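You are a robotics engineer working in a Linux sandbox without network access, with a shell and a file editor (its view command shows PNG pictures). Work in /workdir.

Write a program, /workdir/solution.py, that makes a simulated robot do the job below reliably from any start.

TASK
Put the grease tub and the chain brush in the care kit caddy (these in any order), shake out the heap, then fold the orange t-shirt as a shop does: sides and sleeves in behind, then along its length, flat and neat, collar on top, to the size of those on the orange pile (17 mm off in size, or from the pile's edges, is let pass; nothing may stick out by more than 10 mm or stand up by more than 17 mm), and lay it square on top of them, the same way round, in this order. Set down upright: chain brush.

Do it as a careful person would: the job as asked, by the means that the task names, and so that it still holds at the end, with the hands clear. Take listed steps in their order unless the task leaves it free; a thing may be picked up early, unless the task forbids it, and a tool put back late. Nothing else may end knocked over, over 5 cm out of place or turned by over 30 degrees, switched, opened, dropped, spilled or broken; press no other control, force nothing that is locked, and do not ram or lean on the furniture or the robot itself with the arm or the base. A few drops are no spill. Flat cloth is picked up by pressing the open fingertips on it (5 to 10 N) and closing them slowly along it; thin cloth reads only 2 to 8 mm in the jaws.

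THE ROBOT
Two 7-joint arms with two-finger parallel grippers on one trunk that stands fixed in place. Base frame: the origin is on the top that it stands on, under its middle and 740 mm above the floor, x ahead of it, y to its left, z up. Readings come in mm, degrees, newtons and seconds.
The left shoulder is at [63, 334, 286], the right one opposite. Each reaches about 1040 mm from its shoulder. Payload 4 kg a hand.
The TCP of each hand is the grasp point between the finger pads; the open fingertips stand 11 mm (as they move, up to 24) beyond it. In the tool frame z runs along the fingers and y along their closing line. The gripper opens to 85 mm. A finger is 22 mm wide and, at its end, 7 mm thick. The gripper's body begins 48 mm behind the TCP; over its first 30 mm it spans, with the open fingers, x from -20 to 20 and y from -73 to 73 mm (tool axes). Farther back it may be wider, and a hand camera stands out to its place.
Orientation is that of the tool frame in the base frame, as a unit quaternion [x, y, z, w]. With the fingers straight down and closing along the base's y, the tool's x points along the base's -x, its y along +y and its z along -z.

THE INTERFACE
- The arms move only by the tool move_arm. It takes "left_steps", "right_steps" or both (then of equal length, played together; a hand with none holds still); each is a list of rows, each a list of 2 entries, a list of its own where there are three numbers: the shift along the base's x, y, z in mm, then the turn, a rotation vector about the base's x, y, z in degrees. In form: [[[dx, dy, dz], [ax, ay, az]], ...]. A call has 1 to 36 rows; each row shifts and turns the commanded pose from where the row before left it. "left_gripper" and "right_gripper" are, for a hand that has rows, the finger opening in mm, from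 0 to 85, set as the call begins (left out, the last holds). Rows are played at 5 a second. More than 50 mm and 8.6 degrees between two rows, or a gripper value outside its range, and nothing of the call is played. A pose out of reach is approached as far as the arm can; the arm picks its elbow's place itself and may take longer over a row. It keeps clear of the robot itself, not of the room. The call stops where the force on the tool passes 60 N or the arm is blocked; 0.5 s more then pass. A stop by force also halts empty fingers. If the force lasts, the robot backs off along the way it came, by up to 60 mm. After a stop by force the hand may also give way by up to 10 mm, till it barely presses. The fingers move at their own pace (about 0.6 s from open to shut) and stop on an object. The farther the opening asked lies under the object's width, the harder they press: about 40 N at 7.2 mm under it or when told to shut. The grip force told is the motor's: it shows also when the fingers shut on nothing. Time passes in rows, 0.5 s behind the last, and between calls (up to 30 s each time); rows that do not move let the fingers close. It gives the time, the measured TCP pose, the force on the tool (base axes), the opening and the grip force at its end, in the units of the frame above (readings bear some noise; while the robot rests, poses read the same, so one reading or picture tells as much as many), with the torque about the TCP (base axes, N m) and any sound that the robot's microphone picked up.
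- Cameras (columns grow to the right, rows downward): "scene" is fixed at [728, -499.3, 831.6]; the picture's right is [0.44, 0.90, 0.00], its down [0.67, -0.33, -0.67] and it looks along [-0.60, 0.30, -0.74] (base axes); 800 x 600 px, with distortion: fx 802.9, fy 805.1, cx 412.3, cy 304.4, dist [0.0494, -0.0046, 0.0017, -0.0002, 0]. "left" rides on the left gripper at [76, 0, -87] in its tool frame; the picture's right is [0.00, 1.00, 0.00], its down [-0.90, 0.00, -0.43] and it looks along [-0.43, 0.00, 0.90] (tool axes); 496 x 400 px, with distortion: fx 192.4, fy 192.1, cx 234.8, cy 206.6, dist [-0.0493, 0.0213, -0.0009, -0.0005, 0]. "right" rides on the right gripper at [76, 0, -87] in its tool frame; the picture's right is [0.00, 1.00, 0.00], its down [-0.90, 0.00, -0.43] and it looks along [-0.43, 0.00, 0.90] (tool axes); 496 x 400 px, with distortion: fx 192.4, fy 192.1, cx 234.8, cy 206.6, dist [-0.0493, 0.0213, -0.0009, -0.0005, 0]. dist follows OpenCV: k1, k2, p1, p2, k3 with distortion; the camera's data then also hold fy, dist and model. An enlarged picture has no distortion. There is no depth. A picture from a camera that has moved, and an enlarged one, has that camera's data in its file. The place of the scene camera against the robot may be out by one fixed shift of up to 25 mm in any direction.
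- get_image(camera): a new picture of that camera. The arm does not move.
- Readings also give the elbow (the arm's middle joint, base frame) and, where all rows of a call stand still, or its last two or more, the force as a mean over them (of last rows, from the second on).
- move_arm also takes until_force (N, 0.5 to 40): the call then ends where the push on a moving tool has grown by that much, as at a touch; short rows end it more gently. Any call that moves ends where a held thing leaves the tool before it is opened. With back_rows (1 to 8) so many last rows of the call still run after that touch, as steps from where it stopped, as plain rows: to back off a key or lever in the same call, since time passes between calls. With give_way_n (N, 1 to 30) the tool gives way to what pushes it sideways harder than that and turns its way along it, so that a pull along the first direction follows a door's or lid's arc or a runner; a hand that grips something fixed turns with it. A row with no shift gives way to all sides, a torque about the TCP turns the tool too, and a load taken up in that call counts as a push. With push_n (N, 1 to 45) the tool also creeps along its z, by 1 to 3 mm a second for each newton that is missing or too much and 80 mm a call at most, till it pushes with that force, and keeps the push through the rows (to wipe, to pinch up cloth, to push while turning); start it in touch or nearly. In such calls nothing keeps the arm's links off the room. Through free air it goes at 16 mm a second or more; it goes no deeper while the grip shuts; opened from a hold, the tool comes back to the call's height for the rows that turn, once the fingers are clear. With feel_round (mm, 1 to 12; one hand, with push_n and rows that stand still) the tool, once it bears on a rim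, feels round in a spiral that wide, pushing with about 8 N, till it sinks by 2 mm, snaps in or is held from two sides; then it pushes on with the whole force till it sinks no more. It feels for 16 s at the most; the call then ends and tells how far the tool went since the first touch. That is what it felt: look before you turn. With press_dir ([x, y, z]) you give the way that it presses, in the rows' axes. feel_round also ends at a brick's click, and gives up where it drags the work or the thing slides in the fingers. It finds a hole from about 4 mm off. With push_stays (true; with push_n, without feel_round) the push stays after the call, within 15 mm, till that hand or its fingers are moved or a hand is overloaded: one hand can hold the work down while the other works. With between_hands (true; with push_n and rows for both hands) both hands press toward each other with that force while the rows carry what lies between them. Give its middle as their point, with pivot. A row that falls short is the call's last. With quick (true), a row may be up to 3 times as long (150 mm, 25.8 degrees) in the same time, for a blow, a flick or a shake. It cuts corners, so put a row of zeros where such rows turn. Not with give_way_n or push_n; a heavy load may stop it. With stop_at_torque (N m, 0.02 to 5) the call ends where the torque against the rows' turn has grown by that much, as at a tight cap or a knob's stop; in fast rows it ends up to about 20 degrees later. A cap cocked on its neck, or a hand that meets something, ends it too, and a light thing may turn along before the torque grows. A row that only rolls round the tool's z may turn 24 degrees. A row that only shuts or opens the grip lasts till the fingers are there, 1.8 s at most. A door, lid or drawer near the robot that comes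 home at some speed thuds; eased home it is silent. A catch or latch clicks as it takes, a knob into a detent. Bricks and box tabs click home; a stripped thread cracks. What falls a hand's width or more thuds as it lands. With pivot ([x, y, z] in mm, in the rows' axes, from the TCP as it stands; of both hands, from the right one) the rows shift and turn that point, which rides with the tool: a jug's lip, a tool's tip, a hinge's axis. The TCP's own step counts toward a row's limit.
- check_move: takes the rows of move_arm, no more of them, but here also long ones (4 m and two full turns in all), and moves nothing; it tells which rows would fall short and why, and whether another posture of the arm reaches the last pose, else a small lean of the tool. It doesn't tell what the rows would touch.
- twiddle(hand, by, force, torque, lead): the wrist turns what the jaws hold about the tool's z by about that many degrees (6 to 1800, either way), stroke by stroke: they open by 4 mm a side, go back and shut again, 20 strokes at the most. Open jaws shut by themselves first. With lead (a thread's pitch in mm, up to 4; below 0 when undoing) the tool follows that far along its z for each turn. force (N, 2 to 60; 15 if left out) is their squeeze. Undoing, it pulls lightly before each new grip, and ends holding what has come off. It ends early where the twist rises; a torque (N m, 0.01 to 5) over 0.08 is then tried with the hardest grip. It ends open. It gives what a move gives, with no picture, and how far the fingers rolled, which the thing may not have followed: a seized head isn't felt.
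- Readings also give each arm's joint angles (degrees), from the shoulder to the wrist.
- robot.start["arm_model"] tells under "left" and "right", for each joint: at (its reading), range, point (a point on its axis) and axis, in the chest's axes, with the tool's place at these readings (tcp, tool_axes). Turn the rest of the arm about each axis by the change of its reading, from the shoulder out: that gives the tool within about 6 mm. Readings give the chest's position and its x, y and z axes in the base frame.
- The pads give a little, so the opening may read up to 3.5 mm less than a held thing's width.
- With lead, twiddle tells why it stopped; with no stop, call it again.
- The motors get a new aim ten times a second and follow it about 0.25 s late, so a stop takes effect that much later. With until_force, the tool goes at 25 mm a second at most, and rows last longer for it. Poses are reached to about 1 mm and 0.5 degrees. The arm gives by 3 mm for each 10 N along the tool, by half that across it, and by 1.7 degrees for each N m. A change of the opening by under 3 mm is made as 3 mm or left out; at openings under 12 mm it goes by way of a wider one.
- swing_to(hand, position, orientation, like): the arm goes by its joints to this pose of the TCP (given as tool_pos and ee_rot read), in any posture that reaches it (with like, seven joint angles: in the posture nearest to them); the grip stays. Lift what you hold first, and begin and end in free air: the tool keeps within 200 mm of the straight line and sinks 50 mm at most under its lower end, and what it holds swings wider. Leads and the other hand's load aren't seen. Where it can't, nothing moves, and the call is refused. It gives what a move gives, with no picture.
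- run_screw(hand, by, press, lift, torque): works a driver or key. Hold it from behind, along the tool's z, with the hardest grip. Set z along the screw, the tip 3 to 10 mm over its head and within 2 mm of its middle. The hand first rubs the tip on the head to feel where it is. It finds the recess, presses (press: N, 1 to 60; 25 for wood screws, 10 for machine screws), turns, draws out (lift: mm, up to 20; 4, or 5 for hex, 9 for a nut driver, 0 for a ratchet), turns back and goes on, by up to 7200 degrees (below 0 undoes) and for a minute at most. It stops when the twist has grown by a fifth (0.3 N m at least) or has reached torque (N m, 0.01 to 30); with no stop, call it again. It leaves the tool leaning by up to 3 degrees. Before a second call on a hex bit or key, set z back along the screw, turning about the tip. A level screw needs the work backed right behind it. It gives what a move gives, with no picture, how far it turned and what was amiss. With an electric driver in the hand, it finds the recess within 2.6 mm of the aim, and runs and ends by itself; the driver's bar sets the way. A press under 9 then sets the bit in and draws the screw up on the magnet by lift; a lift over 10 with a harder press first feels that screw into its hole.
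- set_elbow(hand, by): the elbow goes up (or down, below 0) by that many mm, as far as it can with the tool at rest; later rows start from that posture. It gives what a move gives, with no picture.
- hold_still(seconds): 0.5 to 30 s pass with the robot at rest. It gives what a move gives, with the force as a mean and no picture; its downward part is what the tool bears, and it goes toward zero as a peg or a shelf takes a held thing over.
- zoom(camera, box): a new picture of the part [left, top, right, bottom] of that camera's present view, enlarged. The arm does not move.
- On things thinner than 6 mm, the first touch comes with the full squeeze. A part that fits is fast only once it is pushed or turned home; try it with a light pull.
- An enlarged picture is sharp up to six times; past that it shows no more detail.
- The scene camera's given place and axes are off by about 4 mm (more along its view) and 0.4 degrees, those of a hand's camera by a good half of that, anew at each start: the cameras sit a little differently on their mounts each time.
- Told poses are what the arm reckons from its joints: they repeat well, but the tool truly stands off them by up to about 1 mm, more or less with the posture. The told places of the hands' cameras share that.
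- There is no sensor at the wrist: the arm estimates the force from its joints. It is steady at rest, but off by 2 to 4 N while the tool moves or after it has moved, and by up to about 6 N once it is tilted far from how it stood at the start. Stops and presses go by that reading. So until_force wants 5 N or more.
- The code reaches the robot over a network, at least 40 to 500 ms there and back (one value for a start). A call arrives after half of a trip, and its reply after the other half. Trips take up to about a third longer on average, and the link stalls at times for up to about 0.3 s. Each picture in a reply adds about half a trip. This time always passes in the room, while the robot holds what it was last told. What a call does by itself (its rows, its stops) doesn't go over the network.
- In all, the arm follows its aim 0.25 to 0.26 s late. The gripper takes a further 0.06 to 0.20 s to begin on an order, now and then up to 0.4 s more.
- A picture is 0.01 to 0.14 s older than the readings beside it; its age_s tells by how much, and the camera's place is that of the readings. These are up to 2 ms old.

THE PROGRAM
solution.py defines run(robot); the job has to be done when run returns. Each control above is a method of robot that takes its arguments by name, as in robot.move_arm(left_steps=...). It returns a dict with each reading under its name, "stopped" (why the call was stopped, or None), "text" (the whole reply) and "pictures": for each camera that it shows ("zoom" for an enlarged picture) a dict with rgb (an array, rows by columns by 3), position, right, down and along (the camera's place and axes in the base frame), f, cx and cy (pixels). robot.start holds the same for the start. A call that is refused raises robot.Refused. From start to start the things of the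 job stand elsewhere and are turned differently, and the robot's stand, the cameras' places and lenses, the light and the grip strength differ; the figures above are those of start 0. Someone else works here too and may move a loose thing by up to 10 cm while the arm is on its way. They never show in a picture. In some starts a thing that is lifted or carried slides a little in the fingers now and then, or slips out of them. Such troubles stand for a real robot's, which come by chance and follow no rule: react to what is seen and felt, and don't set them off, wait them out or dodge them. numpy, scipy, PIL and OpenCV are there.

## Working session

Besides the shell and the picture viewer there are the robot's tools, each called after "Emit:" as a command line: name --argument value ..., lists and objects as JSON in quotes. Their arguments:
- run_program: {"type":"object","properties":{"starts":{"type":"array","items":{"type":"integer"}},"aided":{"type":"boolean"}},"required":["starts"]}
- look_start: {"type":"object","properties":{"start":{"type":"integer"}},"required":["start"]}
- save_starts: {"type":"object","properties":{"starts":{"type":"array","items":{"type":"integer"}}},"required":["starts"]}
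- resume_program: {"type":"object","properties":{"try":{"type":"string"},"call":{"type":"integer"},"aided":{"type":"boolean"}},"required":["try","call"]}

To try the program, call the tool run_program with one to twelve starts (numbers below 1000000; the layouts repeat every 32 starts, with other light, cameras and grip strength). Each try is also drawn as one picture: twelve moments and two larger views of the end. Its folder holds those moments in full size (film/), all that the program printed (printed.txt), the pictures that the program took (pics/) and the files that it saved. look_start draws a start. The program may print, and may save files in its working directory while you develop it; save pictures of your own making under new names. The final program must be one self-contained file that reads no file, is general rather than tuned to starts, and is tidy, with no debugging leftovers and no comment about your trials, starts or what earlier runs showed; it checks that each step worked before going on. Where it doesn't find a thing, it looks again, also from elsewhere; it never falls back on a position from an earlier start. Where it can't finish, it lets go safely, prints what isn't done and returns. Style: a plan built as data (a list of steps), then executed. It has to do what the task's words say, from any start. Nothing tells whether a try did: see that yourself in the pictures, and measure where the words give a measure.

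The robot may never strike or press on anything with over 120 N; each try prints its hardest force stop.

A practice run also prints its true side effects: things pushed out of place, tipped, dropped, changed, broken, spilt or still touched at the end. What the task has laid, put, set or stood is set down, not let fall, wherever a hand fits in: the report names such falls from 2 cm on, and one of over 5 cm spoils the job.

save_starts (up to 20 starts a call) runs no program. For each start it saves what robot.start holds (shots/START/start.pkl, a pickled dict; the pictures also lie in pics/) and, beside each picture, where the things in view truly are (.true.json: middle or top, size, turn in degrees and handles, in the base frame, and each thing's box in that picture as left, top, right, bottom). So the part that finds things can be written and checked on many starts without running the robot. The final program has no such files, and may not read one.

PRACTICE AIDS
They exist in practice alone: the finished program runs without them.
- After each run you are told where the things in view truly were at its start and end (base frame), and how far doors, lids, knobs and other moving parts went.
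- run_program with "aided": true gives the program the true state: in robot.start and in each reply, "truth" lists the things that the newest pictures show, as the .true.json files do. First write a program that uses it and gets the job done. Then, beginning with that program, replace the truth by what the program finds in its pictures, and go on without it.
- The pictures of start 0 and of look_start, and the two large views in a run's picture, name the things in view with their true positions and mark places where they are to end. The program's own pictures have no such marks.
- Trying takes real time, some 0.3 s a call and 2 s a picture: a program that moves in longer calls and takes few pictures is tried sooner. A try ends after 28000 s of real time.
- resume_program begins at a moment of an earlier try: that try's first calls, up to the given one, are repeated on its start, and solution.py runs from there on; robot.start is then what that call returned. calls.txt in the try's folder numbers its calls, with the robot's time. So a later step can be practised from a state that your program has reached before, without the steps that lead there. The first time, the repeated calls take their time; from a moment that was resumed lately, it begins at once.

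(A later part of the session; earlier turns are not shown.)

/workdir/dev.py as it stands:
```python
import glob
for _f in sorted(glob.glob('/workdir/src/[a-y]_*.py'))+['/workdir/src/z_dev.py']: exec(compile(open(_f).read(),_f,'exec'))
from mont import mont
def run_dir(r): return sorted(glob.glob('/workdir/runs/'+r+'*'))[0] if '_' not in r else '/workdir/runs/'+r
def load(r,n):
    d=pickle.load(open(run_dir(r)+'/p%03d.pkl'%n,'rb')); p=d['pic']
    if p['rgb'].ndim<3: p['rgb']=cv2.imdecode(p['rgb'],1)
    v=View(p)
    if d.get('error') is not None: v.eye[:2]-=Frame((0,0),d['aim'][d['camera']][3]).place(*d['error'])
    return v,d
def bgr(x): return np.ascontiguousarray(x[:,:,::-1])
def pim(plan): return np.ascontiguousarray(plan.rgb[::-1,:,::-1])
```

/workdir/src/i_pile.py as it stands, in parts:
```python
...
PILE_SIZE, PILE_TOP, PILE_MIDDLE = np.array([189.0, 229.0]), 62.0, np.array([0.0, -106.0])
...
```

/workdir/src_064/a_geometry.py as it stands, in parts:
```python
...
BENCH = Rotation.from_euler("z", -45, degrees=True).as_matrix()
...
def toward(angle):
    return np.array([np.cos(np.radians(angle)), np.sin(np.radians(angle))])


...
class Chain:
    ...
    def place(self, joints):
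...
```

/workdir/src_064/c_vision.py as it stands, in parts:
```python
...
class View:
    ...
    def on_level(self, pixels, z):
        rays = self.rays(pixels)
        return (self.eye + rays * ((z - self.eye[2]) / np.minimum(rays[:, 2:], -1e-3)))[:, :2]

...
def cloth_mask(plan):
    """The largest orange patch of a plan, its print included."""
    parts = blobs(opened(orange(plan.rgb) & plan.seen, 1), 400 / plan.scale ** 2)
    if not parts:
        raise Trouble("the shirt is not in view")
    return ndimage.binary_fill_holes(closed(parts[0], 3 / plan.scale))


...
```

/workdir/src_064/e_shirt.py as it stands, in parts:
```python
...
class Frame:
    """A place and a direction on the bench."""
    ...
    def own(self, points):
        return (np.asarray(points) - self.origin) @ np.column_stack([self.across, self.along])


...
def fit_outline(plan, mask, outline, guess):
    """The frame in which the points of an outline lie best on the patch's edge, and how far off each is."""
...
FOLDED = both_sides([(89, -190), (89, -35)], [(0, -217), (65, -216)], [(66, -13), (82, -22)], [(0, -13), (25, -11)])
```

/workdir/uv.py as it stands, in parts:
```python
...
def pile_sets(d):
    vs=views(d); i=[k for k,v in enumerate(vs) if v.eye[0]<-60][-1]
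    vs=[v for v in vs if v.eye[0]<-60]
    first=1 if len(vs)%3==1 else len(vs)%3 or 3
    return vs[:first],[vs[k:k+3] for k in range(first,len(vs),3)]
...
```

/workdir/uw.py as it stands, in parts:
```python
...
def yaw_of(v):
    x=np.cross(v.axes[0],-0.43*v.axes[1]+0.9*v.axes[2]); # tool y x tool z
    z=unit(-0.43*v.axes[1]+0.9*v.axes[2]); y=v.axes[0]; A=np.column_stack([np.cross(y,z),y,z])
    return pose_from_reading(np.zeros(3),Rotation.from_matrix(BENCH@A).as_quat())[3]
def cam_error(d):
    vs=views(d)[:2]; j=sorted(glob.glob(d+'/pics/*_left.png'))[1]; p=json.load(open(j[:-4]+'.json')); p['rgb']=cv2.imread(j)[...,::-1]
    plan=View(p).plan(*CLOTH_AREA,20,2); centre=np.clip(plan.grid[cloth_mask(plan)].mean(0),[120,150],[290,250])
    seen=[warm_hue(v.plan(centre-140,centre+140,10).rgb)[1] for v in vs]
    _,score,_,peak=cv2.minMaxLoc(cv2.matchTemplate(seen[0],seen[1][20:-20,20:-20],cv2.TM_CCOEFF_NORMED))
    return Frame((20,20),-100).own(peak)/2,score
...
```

View /workdir/v/a.png

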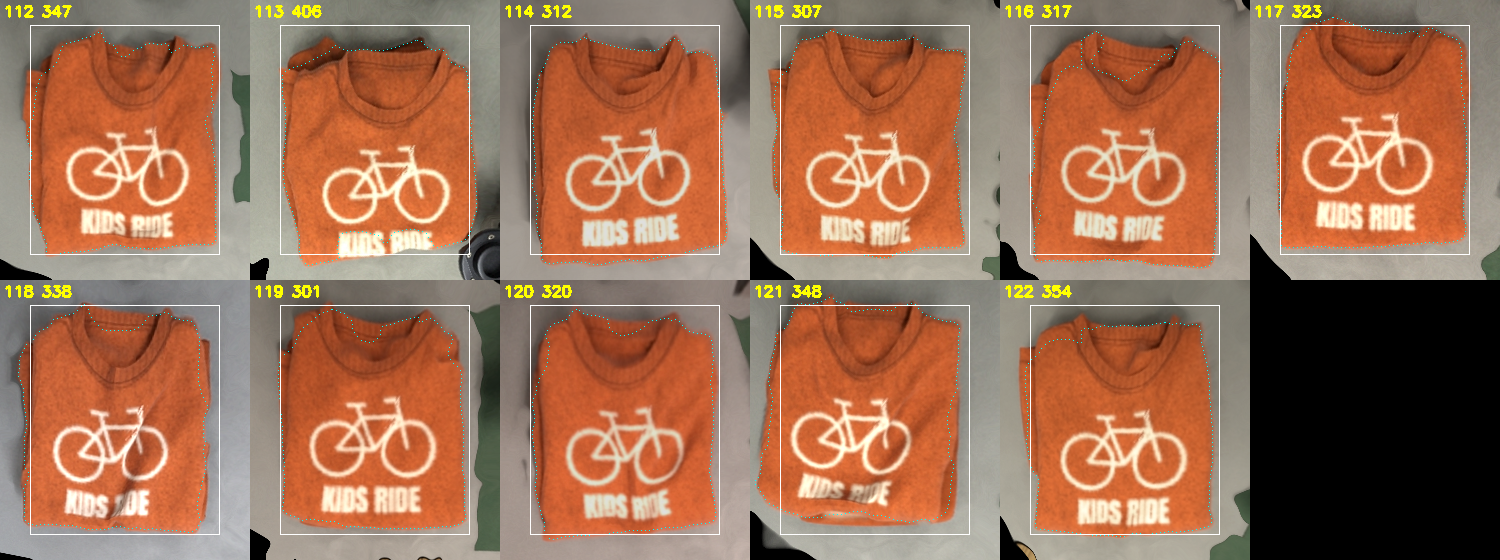

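View /workdir/runs/067_start123/film.png

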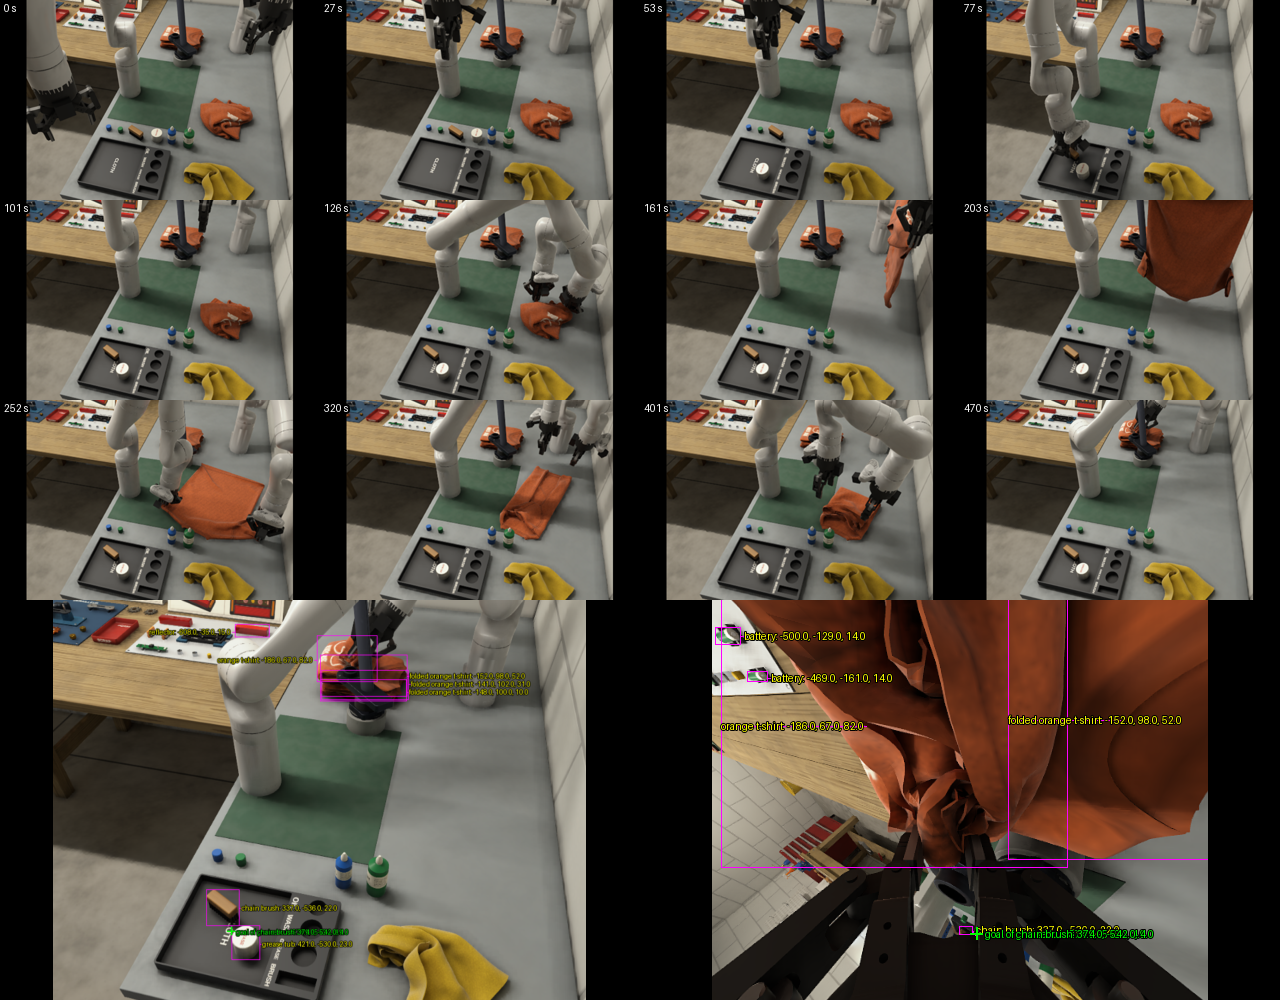

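```bash
cd /workdir; python3 uv.py 067 121 113; python3 uw.py 067 121 113 118; cat ex40.py; cat src/z_dev.py
```

```text
113 275 x  -88.. 92 (-107.. 94) y -102(-120).. 97 len 217 top 47 med 36 neck [-17.  89.] sets 8
113 300 x  -91.. 92 (-106.. 94) y  -86(-121).. 99 len 220 top 39 med 30 neck [-17.  89.] sets 8
113 314 x  -92.. 92 (-106.. 94) y  -85(-120)..107 len 227 top 39 med 30 neck [-17.  89.] sets 8
113 331 x  -92.. 93 ( -97.. 95) y  -88(-123)..100 len 223 top 37 med 29 neck [-17.  89.] sets 8
113 349 x  -96.. 91 ( -99.. 93) y  -92(-123)..101 len 224 top 39 med 30 neck [-17.  89.] sets 8
113 374 x  -96.. 90 (-102.. 93) y  -93(-125)..100 len 225 top 36 med 29 neck [-17.  89.] sets 8
113 392 x  -95.. 91 (-101.. 94) y  -92(-125)..101 len 226 top 36 med 29 neck [-17.  89.] sets 8
113 406 x  -96.. 90 (-101.. 93) y  -93(-125)..100 len 225 top 33 med 27 neck [-17.  89.] sets 8
121 273 x  -73..115 ( -93..125) y  -66( -83)..140 len 223 top 40 med 26 neck [  8. 118.] sets 5
121 297 x  -73..111 ( -96..125) y  -69( -81)..140 len 221 top 29 med 20 neck [  8. 118.] sets 5
121 311 x  -74..111 ( -96..125) y  -71( -81)..140 len 221 top 29 med 20 neck [  8. 118.] sets 5
121 330 x  -77..109 ( -88..125) y  -78( -88)..140 len 228 top 31 med 21 neck [  8. 118.] sets 5
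121 348 x  -76..106 ( -84..121) y  -96(-102)..123 len 225 top 31 med 23 neck [  8. 118.] sets 5
113 cam [ 0.5 -0.1] 1.0 pile middle err [-2.1 -2. ] 1.1 at [-211.   13.]
    275 [[-90.0, -111.0], [94.0, 99.0]] h 48.0 36.0 [[14, -72], [44, -52], [-14, -44], [64, -22], [-50, -19], [-15, -8], [48, 93]] eye [-222.  -22.  409.] [-287.    8.  404.] [-177.  -57.  402.]
    300 [[-92.0, -112.0], [94.0, 101.0]] h 39.0 31.0 [[58, -95], [-72, -65], [70, -61], [-19, -2], [6, 24], [-48, 74], [52, 95]] eye [-222.  -22.  409.] [-287.    8.  404.] [-177.  -57.  402.]
    314 [[-92.0, -112.0], [94.0, 109.0]] h 39.0 31.0 [[59, -93], [-70, -65], [71, -59], [-20, -4], [10, 25], [69, 50], [56, 93]] eye [-222.  -21.  409.] [-287.    6.  402.] [-177.  -56.  402.]
    331 [[-90.0, -113.0], [94.0, 101.0]] h 38.0 29.0 [[-74, -72], [67, -67], [71, -31], [-52, -24], [-18, -12], [5, 21], [48, 97]] eye [-223.  -22.  408.] [-283.    6.  404.] [-161.  -41.  416.]
    349 [[-94.0, -115.0], [93.0, 102.0]] h 39.0 30.0 [[-74, -89], [65, -67], [29, -67], [70, -31], [-22, -19], [-35, 15], [1, 17]] eye [-222.  -22.  407.] [-283.    6.  404.] [-163.  -41.  417.]
    374 [[-94.0, -117.0], [92.0, 102.0]] h 36.0 29.0 [[68, -89], [71, -53], [-55, -39], [-25, -19], [66, -3], [60, 48], [28, 65]] eye [-222.  -22.  410.] [-287.    7.  404.] [-178.  -57.  402.]
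    392 [[-94.0, -116.0], [92.0, 102.0]] h 36.0 29.0 [[69, -80], [39, -60], [72, -44], [-56, -41], [-24, -22], [68, -8], [-33, 13]] eye [-223.  -22.  409.] [-287.    7.  403.] [-176.  -57.  402.]
    406 [[-94.0, -116.0], [92.0, 102.0]] h 34.0 28.0 [[-25, -13]] eye [-223.  -21.  409.] [-290.   10.  404.] [-176.  -58.  402.]
118 cam [0.3 1.5] 1.0 pile middle err [2.  1.5] -2.4 at [-301.   21.]
    260 [[-76.0, -98.0], [113.0, 123.0]] h 48.0 26.0 [[-45, -90], [-36, -55], [-10, -30], [-61, -29], [12, -1], [42, 19], [-50, 89]] eye [-320.   -8.  409.] [-381.   27.  408.] [-260.  -43.  408.]
    286 [[-76.0, -103.0], [112.0, 119.0]] h 34.0 21.0 [[40, 92]] eye [-320.   -9.  408.] [-381.   26.  408.] [-259.  -43.  409.]
    301 [[-77.0, -103.0], [112.0, 144.0]] h 29.0 21.0 [] eye [-317.  -14.  406.] [-380.   27.  409.] [-259.  -43.  410.]
    320 [[-78.0, -106.0], [100.0, 123.0]] h 30.0 22.0 [] eye [-320.   -8.  408.] [-380.   26.  409.] [-261.  -42.  408.]
    338 [[-80.0, -109.0], [97.0, 113.0]] h 29.0 21.0 [] eye [-321.   -8.  408.] [-381.   28.  408.] [-261.  -43.  408.]
121 cam [0.7 0.9] 1.0 pile middle err [ 4.1 15. ] -6.7 at [-293.  -49.]
    273 [[-76.0, -89.0], [119.0, 145.0]] h 40.0 26.0 [[-35, -67], [11, -49], [-44, -32], [48, -12], [-18, 8], [74, 12]] eye [-316.  -69.  408.] [-377.  -34.  408.] [-257. -102.  408.]
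    297 [[-77.0, -90.0], [111.0, 145.0]] h 29.0 20.0 [] eye [-315.  -68.  409.] [-377.  -32.  408.] [-256. -103.  407.]
    311 [[-77.0, -90.0], [112.0, 145.0]] h 33.0 20.0 [[-62, -74]] eye [-316.  -66.  409.] [-376.  -33.  408.] [-256. -101.  410.]
    330 [[-81.0, -97.0], [107.0, 130.0]] h 32.0 22.0 [] eye [-315.  -66.  408.] [-377.  -30.  409.] [-255. -102.  410.]
    348 [[-82.0, -116.0], [102.0, 107.0]] h 32.0 22.0 [] eye [-317.  -66.  409.] [-376.  -32.  409.] [-255. -102.  409.]


def run(robot):
    dev_resume(robot)
    job = Job(robot)
    job.pile = Frame((-230.2, 40.0), 92.87); job.held = (154.4, 152.7, 222.8)
    job.arms.camera_error["left"] += [-0.3, 4.1]
    job.arms.opening = {h: 0 for h in HANDS}
    go = job.arms.go
    def go2(*a, **k):
        r = go(*a, **k)
        job.arms.look("scene"); job.arms.look("left"); job.arms.look("right")
        if job.arms.aim["left"][2] < 260: raise SystemError
        return r
    job.arms.go = go2
    job.arms.look("scene"); job.arms.look("left"); job.arms.look("right")
    try: lay_on_pile(job)
    except SystemError: pass


import pickle, time, builtins
def log(*a):
    with open("log.txt", "a") as f: builtins.print(*a, file=f)
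DEV = {"n": 0, "t": time.time(), "truth": None}
def dev_shirt(reply):
    for t in reply.get("truth") or []:
        if t["name"] == "orange t-shirt":
            DEV["truth"] = t
            return t
def dev_corners():
    t = DEV["truth"]
    return np.array([BENCH.T @ c for c in t["own_corners"] + [t["neck"]]])
def trace_move(arms, chains, first, reply, before, options):
    for line in reply["text"].split("\n"):
        if not line.startswith(("left_", "right_", "time_s", "chest", "left joints", "right joints", "stopped in row 1 (", "stops so")):
            log("   >", line[:200])
    n = len(next(iter(chains.values()))[first:first + 37])
    full = {h: chains[h][first:first + 37] if h in chains else np.tile(arms.aim[h], (n, 1)) for h in HANDS}
    sw = {h: np.linspace(arms.chain[h].swivel(before[h]), arms.chain[h].swivel(arms.joints(h)), n) for h in HANDS}
    DEV["calls"] = DEV.get("calls", 0) + 1
    for h in chains:
        c = full[h]
        cl = clearances(h, c, arms.gap(h), sw[h], arms.things, arm_balls(other(h), full[other(h)], arms.gap(other(h)), sw[other(h)])[0])
        tight = {k: (int(v.min()), int(v.argmin())) for k, v in cl.items() if v.min() < 10}
        q = arms.measured(h)
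        log("#%d %s %2d r%3.0f t%.1f" % (DEV["calls"], h[0], len(c) - 1, time.time() - DEV["t"], reply["time_s"]), np.round(q).astype(int).tolist(),
              "e%.1f" % norm(q[:3] - arms.aim[h][:3]), "F", np.round(arms.force(h)).astype(int).tolist(), "gap", arms.gap(h),
              options or "", "sw%d" % sw[h][-1], "q", " ".join("%d" % j for j in arms.joints(h)), ("TIGHT %s" % tight) if tight else "")
    DEV["t"] = time.time()
def trace_picture(arms, camera, box, reply):
    DEV["n"] += 1
    DEV["calls"] = DEV.get("calls", 0) + 1
    t = dev_shirt(reply)
    log("#%d pic" % DEV["calls"], DEV["n"], camera, "zoom" if box is not None else "", *([np.round(dev_corners()).astype(int).tolist(), "open", t["lies_open"], "top", t["top_z"]] if t else []))
    p = dict(reply["pictures"][camera if box is None else "zoom"])
    p["rgb"] = cv2.imencode(".png", p["rgb"])[1]
    pickle.dump({"pic": p, "truth": reply.get("truth"), "aim": arms.aim, "camera": camera, "error": arms.camera_error.get(camera)}, open("p%03d.pkl" % DEV["n"], "wb"))
    DEV["t"] = time.time()
def dev_draw(name, plan, mask=None, points=(), lines=()):
    im = np.ascontiguousarray(plan.rgb[:, :, ::-1])
    if mask is not None:
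        cv2.drawContours(im, cv2.findContours(mask.astype(np.uint8), cv2.RETR_LIST, cv2.CHAIN_APPROX_NONE)[0], -1, (255, 255, 0), 1)
    px = lambda p: np.round((np.asarray(p)[..., :2] - plan.low) / plan.scale).astype(np.int32)
    for l in lines:
        cv2.polylines(im, [px(l)], True, (255, 0, 0), 1)
    for p in points:
        cv2.circle(im, tuple(px(p).tolist()), 4, (0, 255, 0), -1)
    cv2.imwrite("d%03d_%s.jpg" % (DEV["n"], name), im[::-1])

def dev_thing(robot, name, key="centre"):
    for t in robot.start.get("truth") or []:
        if t["name"] == name and key in t:
            return BENCH.T @ t[key]
def dev_variant(robot, n):
    return int(abs(robot.start["left_tool_pos"][0] + robot.start["right_tool_pos"][1]) * 10) % n

def dev_save(job, name):
    fr = lambda f: None if f is None else (f.origin.round(1).tolist(), round(float(f.angle), 2))
    state = {"name": name, "call": DEV.get("calls", 0), "time": job.arms.reading["time_s"], "caddy": fr(job.caddy), "bottles": [(c.round().tolist(), h) for c, h in job.bottles],
             "places": {k: fr(f) for k, f in job.places.items()}, "shirt": fr(job.shirt), "pile": fr(job.pile), "held": job.held and [float(x) for x in job.held],
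             "aim": {h: q.round(2).tolist() for h, q in job.arms.aim.items()}}
    with open("states.txt", "a") as f: builtins.print(repr(state), file=f)
def dev_job(robot, run='', name=''):
    dev_resume(robot)
    job = Job(robot)
    st = min([s for s in DEV_STATES if run in s['run'] and name in s['name']], key=lambda s: sum(norm(np.array(s["aim"][h][:3]) - job.arms.aim[h][:3]) for h in HANDS) + abs(s.get("time", robot.start["time_s"]) - robot.start["time_s"]) * 100)
    fr = lambda f: None if f is None else Frame(*f)
    job.caddy, job.shirt, job.pile = fr(st["caddy"]), fr(st["shirt"]), fr(st["pile"])
    job.held = st.get("held")
    job.bottles = [(np.array(c), h) for c, h in st["bottles"]]
    job.places = {k: fr(f) for k, f in st["places"].items()}
    job.arms.things = kit_rods(job)
    DEV["calls"] = st["call"]; DEV["start"] = st["run"]
    log("resumed", st["run"], st["name"], st["call"], robot.start["time_s"])
    return job
def dev_resume(robot, arms=None):
    if "arm_model" not in robot.start:
        robot.start["arm_model"] = DEV_MODEL
DEV_MODEL = {'left': {'at': [46.39, 37.13, 1.99, 43.58, -1.21, 99.3, 134.96], 'range': [[-175.0, 175.0], [-126.0, 126.0], [-175.0, 175.0], [2.0, 145.0], [-175.0, 175.0], [-117.0, 117.0], [-175.0, 175.0]], 'point': [[60.0, 330.0, -128.3], [63.9, 333.7, 0.0], [156.1, 246.2, 167.8], [239.2, 149.7, 335.4], [380.1, -0.3, 369.0], [453.9, -74.3, 386.1], [453.8, -74.5, 218.6]], 'axis': [[0.0, 0.0, -1.0], [0.7241, 0.6897, 0.0], [0.4163, -0.4371, 0.7973], [0.7046, 0.7093, 0.0209], [0.6977, -0.6978, 0.1618], [0.7071, 0.7071, 0.0001], [0.0001, 0.0, -1.0]], 'slides': [False, False, False, False, False, False, False], 'tcp': [453.8, -74.5, 76.6], 'tool_axes': [[-1.0, -0.0006, -0.0001], [-0.0006, 1.0, 0.0], [0.0001, 0.0, -1.0]]}, 'right':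 {'at': [-13.77, 17.53, 31.51, 77.56, -9.08, 87.4, -135.48], 'range': [[-175.0, 175.0], [-126.0, 126.0], [-175.0, 175.0], [2.0, 145.0], [-175.0, 175.0], [-117.0, 117.0], [-175.0, 175.0]], 'point': [[60.0, -330.0, -128.3], [58.7, -335.2, 0.0], [118.7, -356.5, 200.6], [184.7, -367.0, 400.3], [337.6, -508.4, 389.8], [413.2, -582.5, 385.0], [413.3, -582.3, 217.6]], 'axis': [[0.0, 0.0, 1.0], [0.238, 0.9713, 0.0], [-0.2925, 0.0717, -0.9536], [0.6869, 0.7095, -0.1574], [-0.7126, 0.7001, 0.0453], [0.7008, 0.7134, 0.0003], [-0.0002, -0.0002, 1.0]], 'slides': [False, False, False, False, False, False, False], 'tcp': [413.4, -582.3, 75.5], 'tool_axes': [[-1.0, -0.0005, -0.0002], [-0.0005, 1.0, 0.0002], [0.0002, 0.0002, -1.0]]}}


def shots(arms, down=200, half=130):
    q = (arms.aim["left"] + arms.aim["right"]) / 2
    arms.look("scene", arms.look("scene").box_round([[q[0] + a, q[1] + b, z] for a in (-half, half) for b in (-half, half) for z in (max(q[2] - down, 0), q[2] + 20)]))




def snap(job, name):
    job.arms.look("scene")
    C = job.shirt.own(dev_corners()[:, :2]).round().astype(int)
    log("snap", name, "n%d,%d h%d,%d %d,%d" % (*C[4], *C[0], *C[1]), job.arms.gap("left"), job.arms.gap("right"))
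```

```bash
cd /workdir; cat src/a_geometry.py
```

```text
"""Stows the grease tub and the chain brush in the caddy, then shakes out the orange t-shirt, folds it and lays it on its pile.

The steps are listed in PLAN, at the end of the file; run() carries them out.
"""
import contextlib

import cv2
import numpy as np
from scipy import ndimage
from scipy.optimize import least_squares
from scipy.spatial.transform import Rotation

# ---------------------------------------------------------------------------------------------
# Geometry. Work is done in the bench frame: u along the wall, v toward the wall, z up (mm).
# A hand's pose is [u, v, z, yaw, lean u, lean v]: the place of its shut fingertips, the direction
# of its camera's side, and the tilt (degrees) toward which its fingers point.
# ---------------------------------------------------------------------------------------------
BENCH = Rotation.from_euler("z", -45, degrees=True).as_matrix()
WALL, ELBOW_WIDTH = 450.0, 78.0
HANDS = ("left", "right")
FOOT = {"left": (BENCH.T @ [60, 330, 0])[:2], "right": (BENCH.T @ [60, -330, 0])[:2]}
SHOULDER_Z, UPPER_ARM, FOREARM, WRIST_TO_TIP, TCP_TO_TIP = 286.0, 421.0, 314.0, 334.0, 24.0
POST = np.array([[0, 0, 0, 0, 0, 35, 48], [-78, -78, 118, 44, 44, 102, 30], [-6, -6, 120, -150, -150, 940, 20]], float)
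BEHIND_POST = np.array([[-6 + k / 2, -6 - k, 120, -150 + k / 2, -150 - k, 940, 20] for k in (50, 100, 150, 200, 250)])


class Trouble(Exception):
    """A step did not go as planned."""


class Slip(Trouble):
    """A hand has lost what it held."""


class Spoilt(Trouble):
    """The shirt lies so that it has to be shaken out anew."""


class OutOfReach(Trouble):
    """An arm has fallen short of a pose."""


def other(hand):
    return "right" if hand == "left" else "left"


def norm(a):
    return np.linalg.norm(a, axis=-1)


def unit(a):
    a = np.asarray(a, float)
    return a / np.maximum(norm(a), 1e-9)[..., None]


def heading(d):
    return np.degrees(np.arctan2(d[1], d[0]))


def toward(angle):
    return np.array([np.cos(np.radians(angle)), np.sin(np.radians(angle))])


def left_of(d):
    return np.array([-d[1], d[0]])


def wrap(angle):
    return (angle + 180) % 360 - 180


def moved(q, by=(0, 0), up=0.0):
    shifted = np.array(q, float)
    shifted[:3] += [by[0], by[1], up]
    return shifted


def tool_axes(q):
    """The tool's axes (as columns) in the bench frame, for one pose or many."""
    q = np.asarray(q, float)
    zero = np.zeros_like(q[..., 0])
    tilt = Rotation.from_rotvec(np.stack([q[..., 5], -q[..., 4], zero], -1), degrees=True)
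    turn = Rotation.from_rotvec(np.stack([zero, zero, q[..., 3]], -1), degrees=True)
    return (tilt * turn).as_matrix() * [1, -1, -1]


def turn_between(start, end):
    """How far the tool would turn from one pose to another, at its fastest rate on the way."""
    axes = Rotation.from_matrix(tool_axes(np.linspace(start, end, 9)))
    return 8 * np.degrees((axes[1:] * axes[:-1].inv()).magnitude().max())


def grazing(q, opening):
    """The pose at the height at which the lower fingertip just meets the bench."""
    x, y, z = np.abs(tool_axes(q[:6])[2])
    return moved(q, up=11 * x + (opening / 2 + 7) * y - 13 * (opening / 85) ** 2 * z - q[2])


def pose_from_reading(position, quaternion):
    axes = BENCH.T @ Rotation.from_quat(quaternion).as_matrix()
    lean = unit(axes[:2, 2]) * np.degrees(np.arccos(np.clip(-axes[2, 2], -1, 1)))
    upright = Rotation.from_rotvec([-lean[1], lean[0], 0], degrees=True).as_matrix() @ axes
    return np.array([*(BENCH.T @ position + TCP_TO_TIP * axes[:, 2]), heading(upright[:, 0]), *lean])


def in_range(hand, xy, yaw):
    """The same direction, counted so that the wrist's end stop is not crossed."""
    outward = heading(np.asarray(xy[:2]) - FOOT[hand])
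    return outward + wrap(yaw - outward)


def upright_rod(xy, height, radius):
    """An obstacle, given like all others by two ends and a radius."""
    return [xy[0], xy[1], 0, xy[0], xy[1], max(height - 0.6 * radius, 1), radius]


class Chain:
    """An arm's joints: tells how the elbow will swing while the tool follows a path."""

    def __init__(self, hand, model):
        chest = np.array([0, 0, SHOULDER_Z])
        self.hand = hand
        self.zero = np.array(model["at"])
        self.points = (np.array(model["point"]) + chest) @ BENCH
        self.axes = unit(model["axis"]) @ BENCH
        self.tool = BENCH.T @ np.array(model["tool_axes"]).T
        self.tip = (np.array(model["tcp"]) + chest) @ BENCH + TCP_TO_TIP * self.tool[:, 2]

    def place(self, joints):
        turns = Rotation.from_rotvec(self.axes * (joints - self.zero)[:, None], degrees=True).as_matrix()
        turned, shift, points, axes = np.eye(3), np.zeros(3), [], []
        for point, axis, turn in zip(self.points, self.axes, turns):
            points.append(turned @ point + shift)
            axes.append(turned @ axis)
            shift = shift + turned @ (point - turn @ point)
            turned = turned @ turn
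        return turned @ self.tip + shift, turned @ self.tool, np.array(points), np.array(axes)

    def swivel(self, joints):
        """The elbow's angle from upright, about the line from the shoulder to the wrist."""
        points = self.place(joints)[2]
        line, elbow = unit(points[5] - points[1]), points[3] - points[1]
        upward = unit([0, 0, 1] - line * line[2])
        return heading([elbow @ upward, elbow @ np.cross(upward, line)])

    def jacobian(self, joints):
        tip, _, points, axes = self.place(joints)
        return np.vstack([np.cross(axes, tip - points).T / 1000, axes.T])

    def nearer(self, joints, q, free=1.0):
        """Joint angles that bring the tool nearer to a pose, with the least change."""
        tip, tool = self.place(joints)[:2]
        jacobian = self.jacobian(joints) * free
        error = [*(q[:3] - tip) / 1000, *Rotation.from_matrix(tool_axes(q) @ tool.T).as_rotvec()]
        change = np.degrees(jacobian.T @ np.linalg.solve(jacobian @ jacobian.T + 1e-5 * np.eye(6), error))
        return joints + change / max(np.abs(change).max() / 25, 1)

    def follow(self, joints, start, poses):
        """The joint angles at each pose of a path."""
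        result = []
        for before, after in zip([start, *poses], poses):
            for q in np.linspace(before, after, 4)[1:]:
                joints = self.nearer(joints, q)
            result.append(joints)
        return np.array(result)

    def posture(self, q, swivel=0.0):
        """The joint angles for a pose, with the elbow so many degrees to the side of the arm's line."""
        wrist = q[:3] - WRIST_TO_TIP * tool_axes(q)[:, 2] - [*FOOT[self.hand], SHOULDER_Z]
        span, outward, sense = norm(wrist), heading(wrist), -1 if self.hand == "left" else 1
        bend = np.degrees(np.arccos(np.clip((span ** 2 - UPPER_ARM ** 2 - FOREARM ** 2) / (2 * UPPER_ARM * FOREARM), -1, 1)))
        lift = np.degrees(np.arccos(wrist[2] / span)) - heading([UPPER_ARM, 0] + FOREARM * toward(bend))
        turn = sense * (outward - 45)
        reached = np.clip(turn, -165, 165)
        joints = np.array([reached, lift, reached - turn, bend, 0, 180 - lift - bend, sense * (q[3] - outward)])
        for _ in range(8):
            joints = self.nearer(joints, q, np.arange(7) != 2)
        for _ in range(40):
            lack = swivel - self.swivel(joints)
            if abs(lack) < 0.6:
                break
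            idle = np.linalg.svd(self.jacobian(joints))[2][-1]
            rate = self.swivel(joints + idle) - self.swivel(joints)
            joints = self.nearer(joints + np.clip(lack / rate, -8, 8) * idle, q)
        return self.nearer(joints, q)


def hand_balls(opening):
    """Balls [x, y, z, radius] that cover a hand, in tool axes from its fingertips."""
    half = opening / 2
    balls = [[x, side * y, z, radius] for side in (1, -1) for x, y, z, radius in
             ((6, half + 3, -6, 6), (-6, half + 3, -6, 6), (0, half + 3, -24, 12), (0, half + 10, -46, 17))]
    balls += [[0, side * (0.3 * half + 40), -86, 21] for side in (1, -1)]
    balls += [[0, 0, -99, 40], [0, 0, -144, 45], [0, 0, -199, 45], [0, 0, -264, 45], [0, 0, -334, 58],
              [76, 0, -121, 20], [65, 28, -194, 24], [65, -28, -194, 24], [-52, 0, -134, 24]]
    return np.array(balls, float)


def arm_balls(hand, q, opening, swivel):
    """Balls [poses, balls, 4] that cover hand and arm, and the room that the joints have left."""
    q = np.atleast_2d(q)
    axes, own = tool_axes(q), hand_balls(opening)
    centres = q[:, None, :3] + np.einsum("nij,bj->nbi", axes, own[:, :3])
    shoulder = np.array([*FOOT[hand], SHOULDER_Z])
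    wrist = q[:, :3] - WRIST_TO_TIP * axes[:, :, 2]
    span, line = norm(wrist - shoulder), unit(wrist - shoulder)
    along = np.clip((UPPER_ARM ** 2 - FOREARM ** 2 + span ** 2) / (2 * span), 0, UPPER_ARM)
    upward = unit([0, 0, 1] - line * line[:, 2:])
    swivel = np.radians(np.reshape(swivel, (-1, 1)))
    outward = np.cos(swivel) * upward + np.sin(swivel) * np.cross(upward, line)
    elbow = shoulder + line * along[:, None] + outward * np.sqrt(UPPER_ARM ** 2 - along ** 2)[:, None]
    share = np.array([0.25, 0.5, 0.75, 1.0])[None, :, None]
    forearm = wrist[:, None] + share * (elbow - wrist)[:, None]
    upper = shoulder + (share - 0.25) * (elbow - shoulder)[:, None]
    centres = np.concatenate([centres, forearm, upper], 1)
    radii = np.broadcast_to(np.concatenate([own[:, 3], [45, 45, 48, 64, 66, 50, 50, 52]])[:, None], (*centres.shape[:2], 1))
    forward = np.einsum("ni,nij->jn", unit(wrist - elbow), axes)
    bend = np.degrees(np.arccos(np.clip(forward[2], -1, 1)))
    offset = wrist[:, :2] - FOOT[hand]
    twist = q[:, 3] - heading(offset.T)
    twist = np.abs(twist + wrap(heading(forward) - twist))
    slack = np.min([span - 238, 732 - span, norm(offset) - 130, 3 * (117 - bend), 3 * (175 - twist)], 0)
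    return np.concatenate([centres, radii], 2), slack


def gap_to_rods(balls, rods):
    gap = np.full(len(balls), np.inf)
    for rod in rods:
        offset, along = balls[..., :3] - rod[:3], rod[3:6] - rod[:3]
        nearest = np.clip(offset @ along / (along @ along), 0, 1)[..., None] * along
        gap = np.minimum(gap, (norm(offset - nearest) - balls[..., 3]).min(1) - rod[6])
    return gap


def gap_between(balls, others):
    a, b = balls[..., :3], others[..., :3]
    squares = np.sum(a * a, -1)[..., None] + np.sum(b * b, -1)[..., None, :] - 2 * a @ np.swapaxes(b, -1, -2)
    return (np.sqrt(np.maximum(squares, 0)) - balls[..., 3:] - others[..., None, :, 3]).min((-1, -2))


def clearances(hand, q, opening, swivel, things, other_arm):
    """How far each pose keeps the arm from its limits and from all that it could touch."""
    balls, slack = arm_balls(hand, q, opening, swivel)
    gripper = balls[:, :len(hand_balls(opening))]
    column = np.array([upright_rod(FOOT[hand], 290, 50)])
    return {"joints": slack,
            "wall": WALL - np.maximum((balls[..., 1] + balls[..., 3]).max(1), balls[:, -5, 1] + ELBOW_WIDTH),
            "bench": (gripper[:, 8:, 2] - gripper[:, 8:, 3]).min(1),
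            "post": gap_to_rods(balls, [*POST, *BEHIND_POST]),
            "itself": np.minimum(gap_to_rods(gripper, column), gap_between(gripper, balls[:, -4:])),
            "things": gap_to_rods(gripper, things),
            "other arm": gap_between(balls, other_arm) - 8}
```

```bash
cd /workdir; cat > ux.py <<'E'
"ux.py RUN starts: the pile fit as the program made it"
from uw import *
run_=sys.argv[1]; T=json.load(open('truth_%s.json'%run_)); ims=[]
for s in sys.argv[2:]:
    x,y,yaw=T[s][:3]; F=Frame((BENCH.T@[x,y,0])[:2],135+yaw)
    d='runs/%s_start%s'%(run_,s); e,score=cam_error(d); first,sets=pile_sets(d)
    for v in first: v.eye[:2]-=Frame((0,0),yaw_of(v)).place(*e*(score>0.9))
    print(s,[v.name for v in first],[v.eye.round() for v in first])
    v=first[-1]; c=v.on_level([np.array(v.rgb.shape[1::-1])/2],52)[0]
    plan=v.plan(c-190,c+190,52); mask=cloth_mask(plan); c=plan.grid[mask].mean(0)
    fits=[fit_outline(plan,mask,FOLDED,Frame(c+113*toward(a),a)) for a in (60,90,120)]
    for p,mis in fits: print('  ',F.own(p.place(*PILE_MIDDLE)).round(1),round(p.angle-F.angle,1),np.abs(mis).mean().round(2))
    pile=min(fits,key=lambda f:np.abs(f[1]).mean())[0]
    im=np.ascontiguousarray(plan.rgb[:,:,::-1]); px=lambda p:np.round((np.asarray(p)-plan.low)/plan.scale).astype(np.int32)
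    cv2.drawContours(im,cv2.findContours(mask.astype(np.uint8),cv2.RETR_LIST,cv2.CHAIN_APPROX_NONE)[0],-1,(255,255,0),1)
    cv2.polylines(im,[px(pile.place(*np.array(FOLDED).T))],True,(255,0,0),1)
    cv2.polylines(im,[px(F.place(*(np.array(FOLDED)-PILE_MIDDLE).T))],True,(255,255,255),1)
    ims.append(cv2.resize(im[::-1],(500,500)))
n=3; ims+=[ims[0]*0]*(-len(ims)%n)
cv2.imwrite('v/b.png',np.vstack([np.hstack(ims[i:i+n]) for i in range(0,len(ims),n)]))
E
python3 ux.py 067 121 113 118; grep -n "FOLDED" src/*.py | head; grep -n "def fit_outline" -A32 src/*.py | cut -d- -f3- ; grep -n "def cloth_mask" -A14 src/*.py | cut -d- -f3-; grep -n "def find_cloth" -A16 src/*.py | cut -d- -f3-;  grep -n "def close_look" -A16 src/*.py | cut -d- -f3-; grep -n "def close_view" -A16 src/*.py | cut -d- -f3-
```

```text
121 ['197'] [array([-315.,  -68.,  419.])]
   [ 4.2 15.2] -6.9 1.83
   [ 4.2 15.2] -6.9 1.83
   [ 4.2 15.2] -6.9 1.83
113 ['204'] [array([-224.,  -22.,  419.])]
   [-8.9 -5.2] -67.1 12.28
   [-2.2 -2. ] 1.1 2.33
   [-2.2 -2. ] 1.1 2.33
118 ['195'] [array([-320.,   -9.,  419.])]
   [2.  1.5] -2.5 1.43
   [2.  1.5] -2.5 1.43
   [ 7.5 -1.8] 68.5 11.73
src/e_shirt.py:65:FOLDED = both_sides([(89, -190), (89, -35)], [(0, -217), (65, -216)], [(66, -13), (82, -22)], [(0, -13), (25, -11)])
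src/h_fold.py:7:FOLDED_WIDTH, FOLDED_LENGTH = 186.0, 236.0
src/h_fold.py:104:        limit = min(np.percentile(low[:, 0], 2) + FOLDED_WIDTH + 22, limit)
src/h_fold.py:121:    creases = {"left": (side_edges(own, *rows["left"]).sum() + FOLDED_WIDTH) / 2, "right": FOLDED_WIDTH / 2}
src/h_fold.py:123:        creases = {hand: side_edges(own, *rows[hand])[1] + FOLDED_WIDTH for hand in HANDS}
src/h_fold.py:130:        return edges[0] - (edges[1] + FOLDED_WIDTH + bulge[hand] if second else creases[hand] + 20)
src/h_fold.py:157:    if max(widths) > FOLDED_WIDTH + 45 or min(widths) < FOLDED_WIDTH - 45:
src/h_fold.py:169:        return 0.36 * (top - fold - FOLDED_LENGTH)
src/i_pile.py:30:        fits = [fit_outline(plan, mask, FOLDED, Frame(centre + 113 * toward(angle), angle)) for angle in (60, 90, 120)]
src/e_shirt.py:30:def fit_outline(plan, mask, outline, guess):
    """The frame in which the points of an outline lie best on the patch's edge, and how far off each is."""
    depth = depth_map(plan, mask)

    def misfit(p):
        return plan.sample(depth, Frame(p[:2], p[2]).place(*outline.T))

    p = [*guess.origin, guess.angle]
    for scale in (15, 4):
        p = least_squares(misfit, p, loss="cauchy", f_scale=scale, x_scale=[1, 1, 0.3], diff_step=1e-3).x
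    return Frame(p[:2], p[2]), misfit(p)


def fit_spread(plan, mask, guess):
    """The frame of the spread shirt, near a guess. Tucks may draw its outline in, but nothing lies beyond it."""
    depth, expected = depth_map(plan, mask), np.array([*guess.origin, guess.angle])

    def misfit(p):
        beyond = plan.sample(depth, Frame(p[:2], p[2]).place(*SPREAD.T))
        scale = np.where(beyond > 0, 20, 4)
        return [*(np.sign(beyond) * scale * np.sqrt(np.log1p((beyond / scale) ** 2))), *((p - expected) * [0.3, 0.3, 1.8])]

    fits = [least_squares(misfit, expected + [*(k * guess.across), k / 8], x_scale=[1, 1, 0.3], diff_step=1e-3)
            for k in (-25, 0, 25)]
    p = min(fits, key=lambda fit: fit.cost).x
    shirt = Frame(p[:2], p[2])
    return shirt, plan.sample(depth, shirt.place(*SPREAD.T))


def both_sides(*lines):
    half = np.vstack([np.linspace(a, b, int(norm(np.subtract(b, a)) / 10) + 2) for a, b in lines])
    return np.vstack([half, half * [-1, 1]])

src/c_vision.py:96:def cloth_mask(plan):
    """The largest orange patch of a plan, its print included."""
    parts = blobs(opened(orange(plan.rgb) & plan.seen, 1), 400 / plan.scale ** 2)
    if not parts:
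        raise Trouble("the shirt is not in view")
    return ndimage.binary_fill_holes(closed(parts[0], 3 / plan.scale))


def cloth_tip(plan, mask, direction, sharp=0.0):
    """The corner that reaches farthest in a direction, and the way it points.
    sharp favours pointed corners over round folds."""
    mask = opened(mask, 1.5 / plan.scale)
    points = plan.grid[mask]
    score = points @ unit(direction)
    if sharp:
src/d_handling.py:31:def find_cloth(arms, hand, viewpoints, area, z):
    """The middle of the orange cloth in a part of the bench, sought from one viewpoint after the other."""
    for stop in viewpoints:
        arms.travel({hand: stop}, grip=40)
        arms.untwist(hand)
        plan = arms.look(hand).plan(*area, z, 2)
        with contextlib.suppress(Trouble):
            return plan.grid[cloth_mask(plan)].mean(0)
    raise Trouble("no orange cloth is in view")


def reach_down(arms, spots, opening):
    """Sets open fingertips on the cloth. A spot is [u, v, yaw]."""
    paths = arms.plan({hand: [[u, v, 55, yaw], [u, v, 0, yaw]] for hand, (u, v, yaw) in spots.items()},
                      opening, cant=0)
    for hand, path in paths.items():
        last = moved(path[-1], up=11 * abs(np.sin(np.radians(path[-1][4:] @ toward(path[-1][3])))) - 0.5)
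src/d_handling.py:27:def close_look(arms, camera, low, high, z=2.0):
    return close_view(arms, camera, low, high, z).plan(low, high, z)


def find_cloth(arms, hand, viewpoints, area, z):
    """The middle of the orange cloth in a part of the bench, sought from one viewpoint after the other."""
    for stop in viewpoints:
        arms.travel({hand: stop}, grip=40)
        arms.untwist(hand)
        plan = arms.look(hand).plan(*area, z, 2)
        with contextlib.suppress(Trouble):
            return plan.grid[cloth_mask(plan)].mean(0)
    raise Trouble("no orange cloth is in view")


def reach_down(arms, spots, opening):
    """Sets open fingertips on the cloth. A spot is [u, v, yaw]."""
src/d_handling.py:21:def close_view(arms, camera, low, high, z):
    """An enlarged picture of a part of the bench."""
    corners = [[u, v, z] for u in (low[0], high[0]) for v in (low[1], high[1])]
    return arms.look(camera, arms.look(camera).box_round(corners))


def close_look(arms, camera, low, high, z=2.0):
    return close_view(arms, camera, low, high, z).plan(low, high, z)


def find_cloth(arms, hand, viewpoints, area, z):
    """The middle of the orange cloth in a part of the bench, sought from one viewpoint after the other."""
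    for stop in viewpoints:
        arms.travel({hand: stop}, grip=40)
        arms.untwist(hand)
        plan = arms.look(hand).plan(*area, z, 2)
        with contextlib.suppress(Trouble):
```

View /workdir/v/b.png

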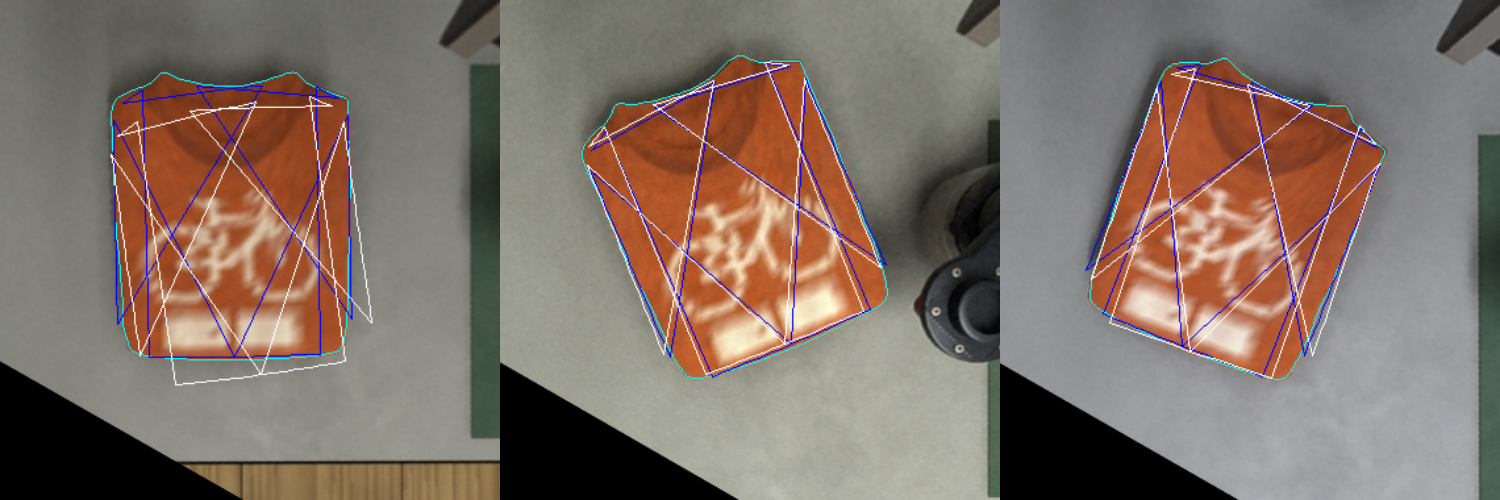

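View /workdir/v/a.png

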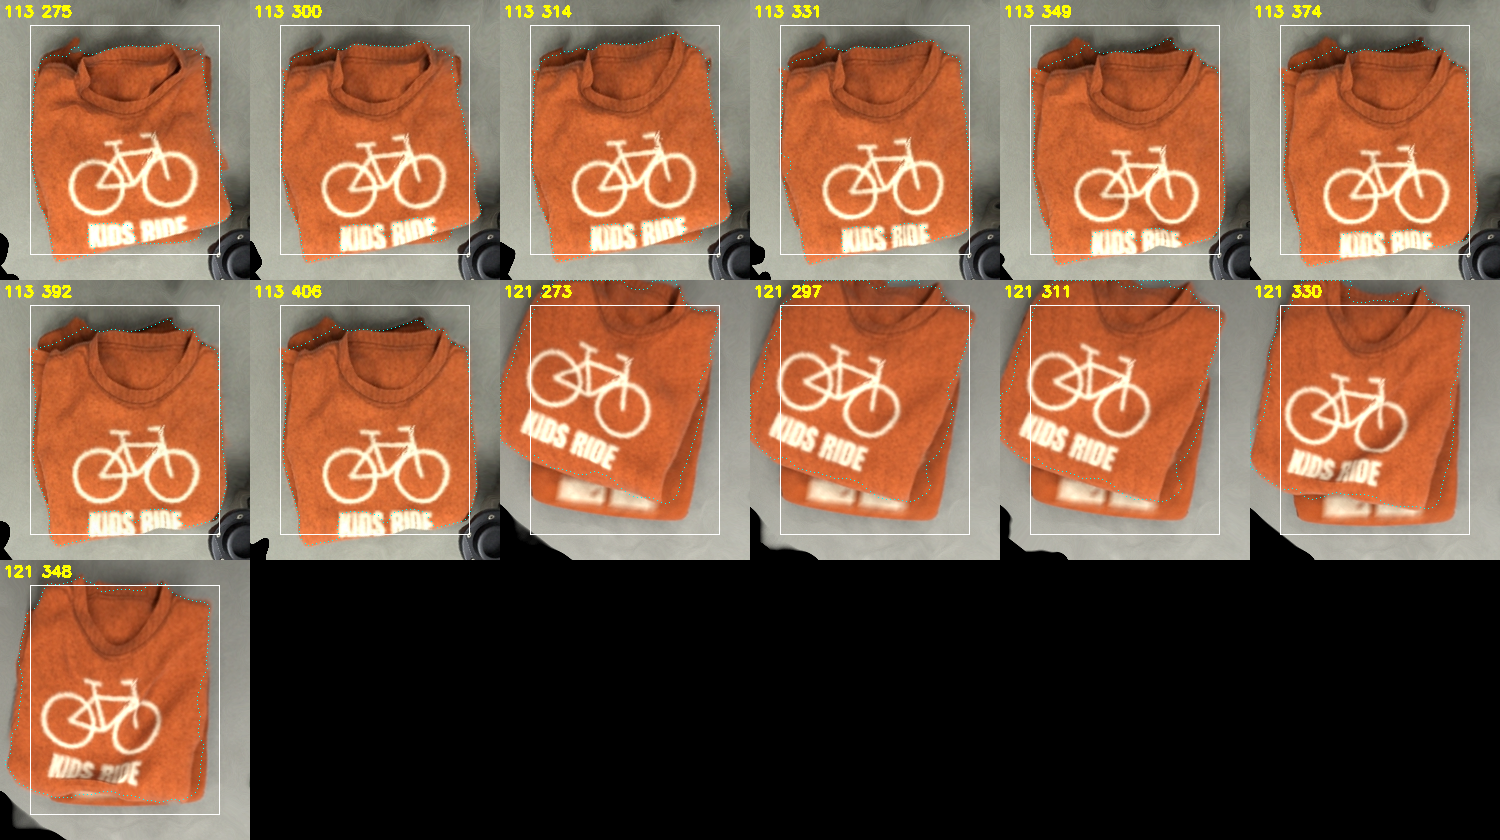

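Emit:
save_starts --starts '[121,113,123]'

```text
shots/121: start.pkl, pics/000_scene.true.json, pics/000_right.true.json, pics/000_left.true.json
shots/113: start.pkl, pics/000_scene.true.json, pics/000_right.true.json, pics/000_left.true.json
shots/123: start.pkl, pics/000_scene.true.json, pics/000_right.true.json, pics/000_left.true.json
```

```bash
cd /workdir; python3 - <<'E'
import json,glob
for s in (121,113,123):
  for f in sorted(glob.glob(f'shots/{s}/pics/*.true.json')):
    for t in (lambda j: j if isinstance(j,list) else j.get('things',j))(json.load(open(f))):
        if 'folded' in t['name']: print(s,f[-16:-10],{k:v for k,v in t.items() if k!='box'})
E
ls runs/067_start121; cat runs/067_start121/printed.txt
```

```text
calls.txt
film
film.png
pics
printed.txt
solution.py
Done: the tub and the brush are in the caddy, and the folded shirt lies on the pile.
```

```bash
cd /workdir; python3 - <<'E'
import json,glob
for s in (121,113):
  for f in sorted(glob.glob(f'shots/{s}/pics/*.true.json')):
    j=json.load(open(f)); print(s,f,type(j))
    for t in j:
        if 'shirt' in json.dumps(t) or 'tee' in json.dumps(t): print('   ',json.dumps(t)[:300])
E
```

```text
121 shots/121/pics/000_left.true.json <class 'dict'>
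121 shots/121/pics/000_right.true.json <class 'dict'>
121 shots/121/pics/000_scene.true.json <class 'dict'>
113 shots/113/pics/000_left.true.json <class 'dict'>
113 shots/113/pics/000_right.true.json <class 'dict'>
113 shots/113/pics/000_scene.true.json <class 'dict'>
```

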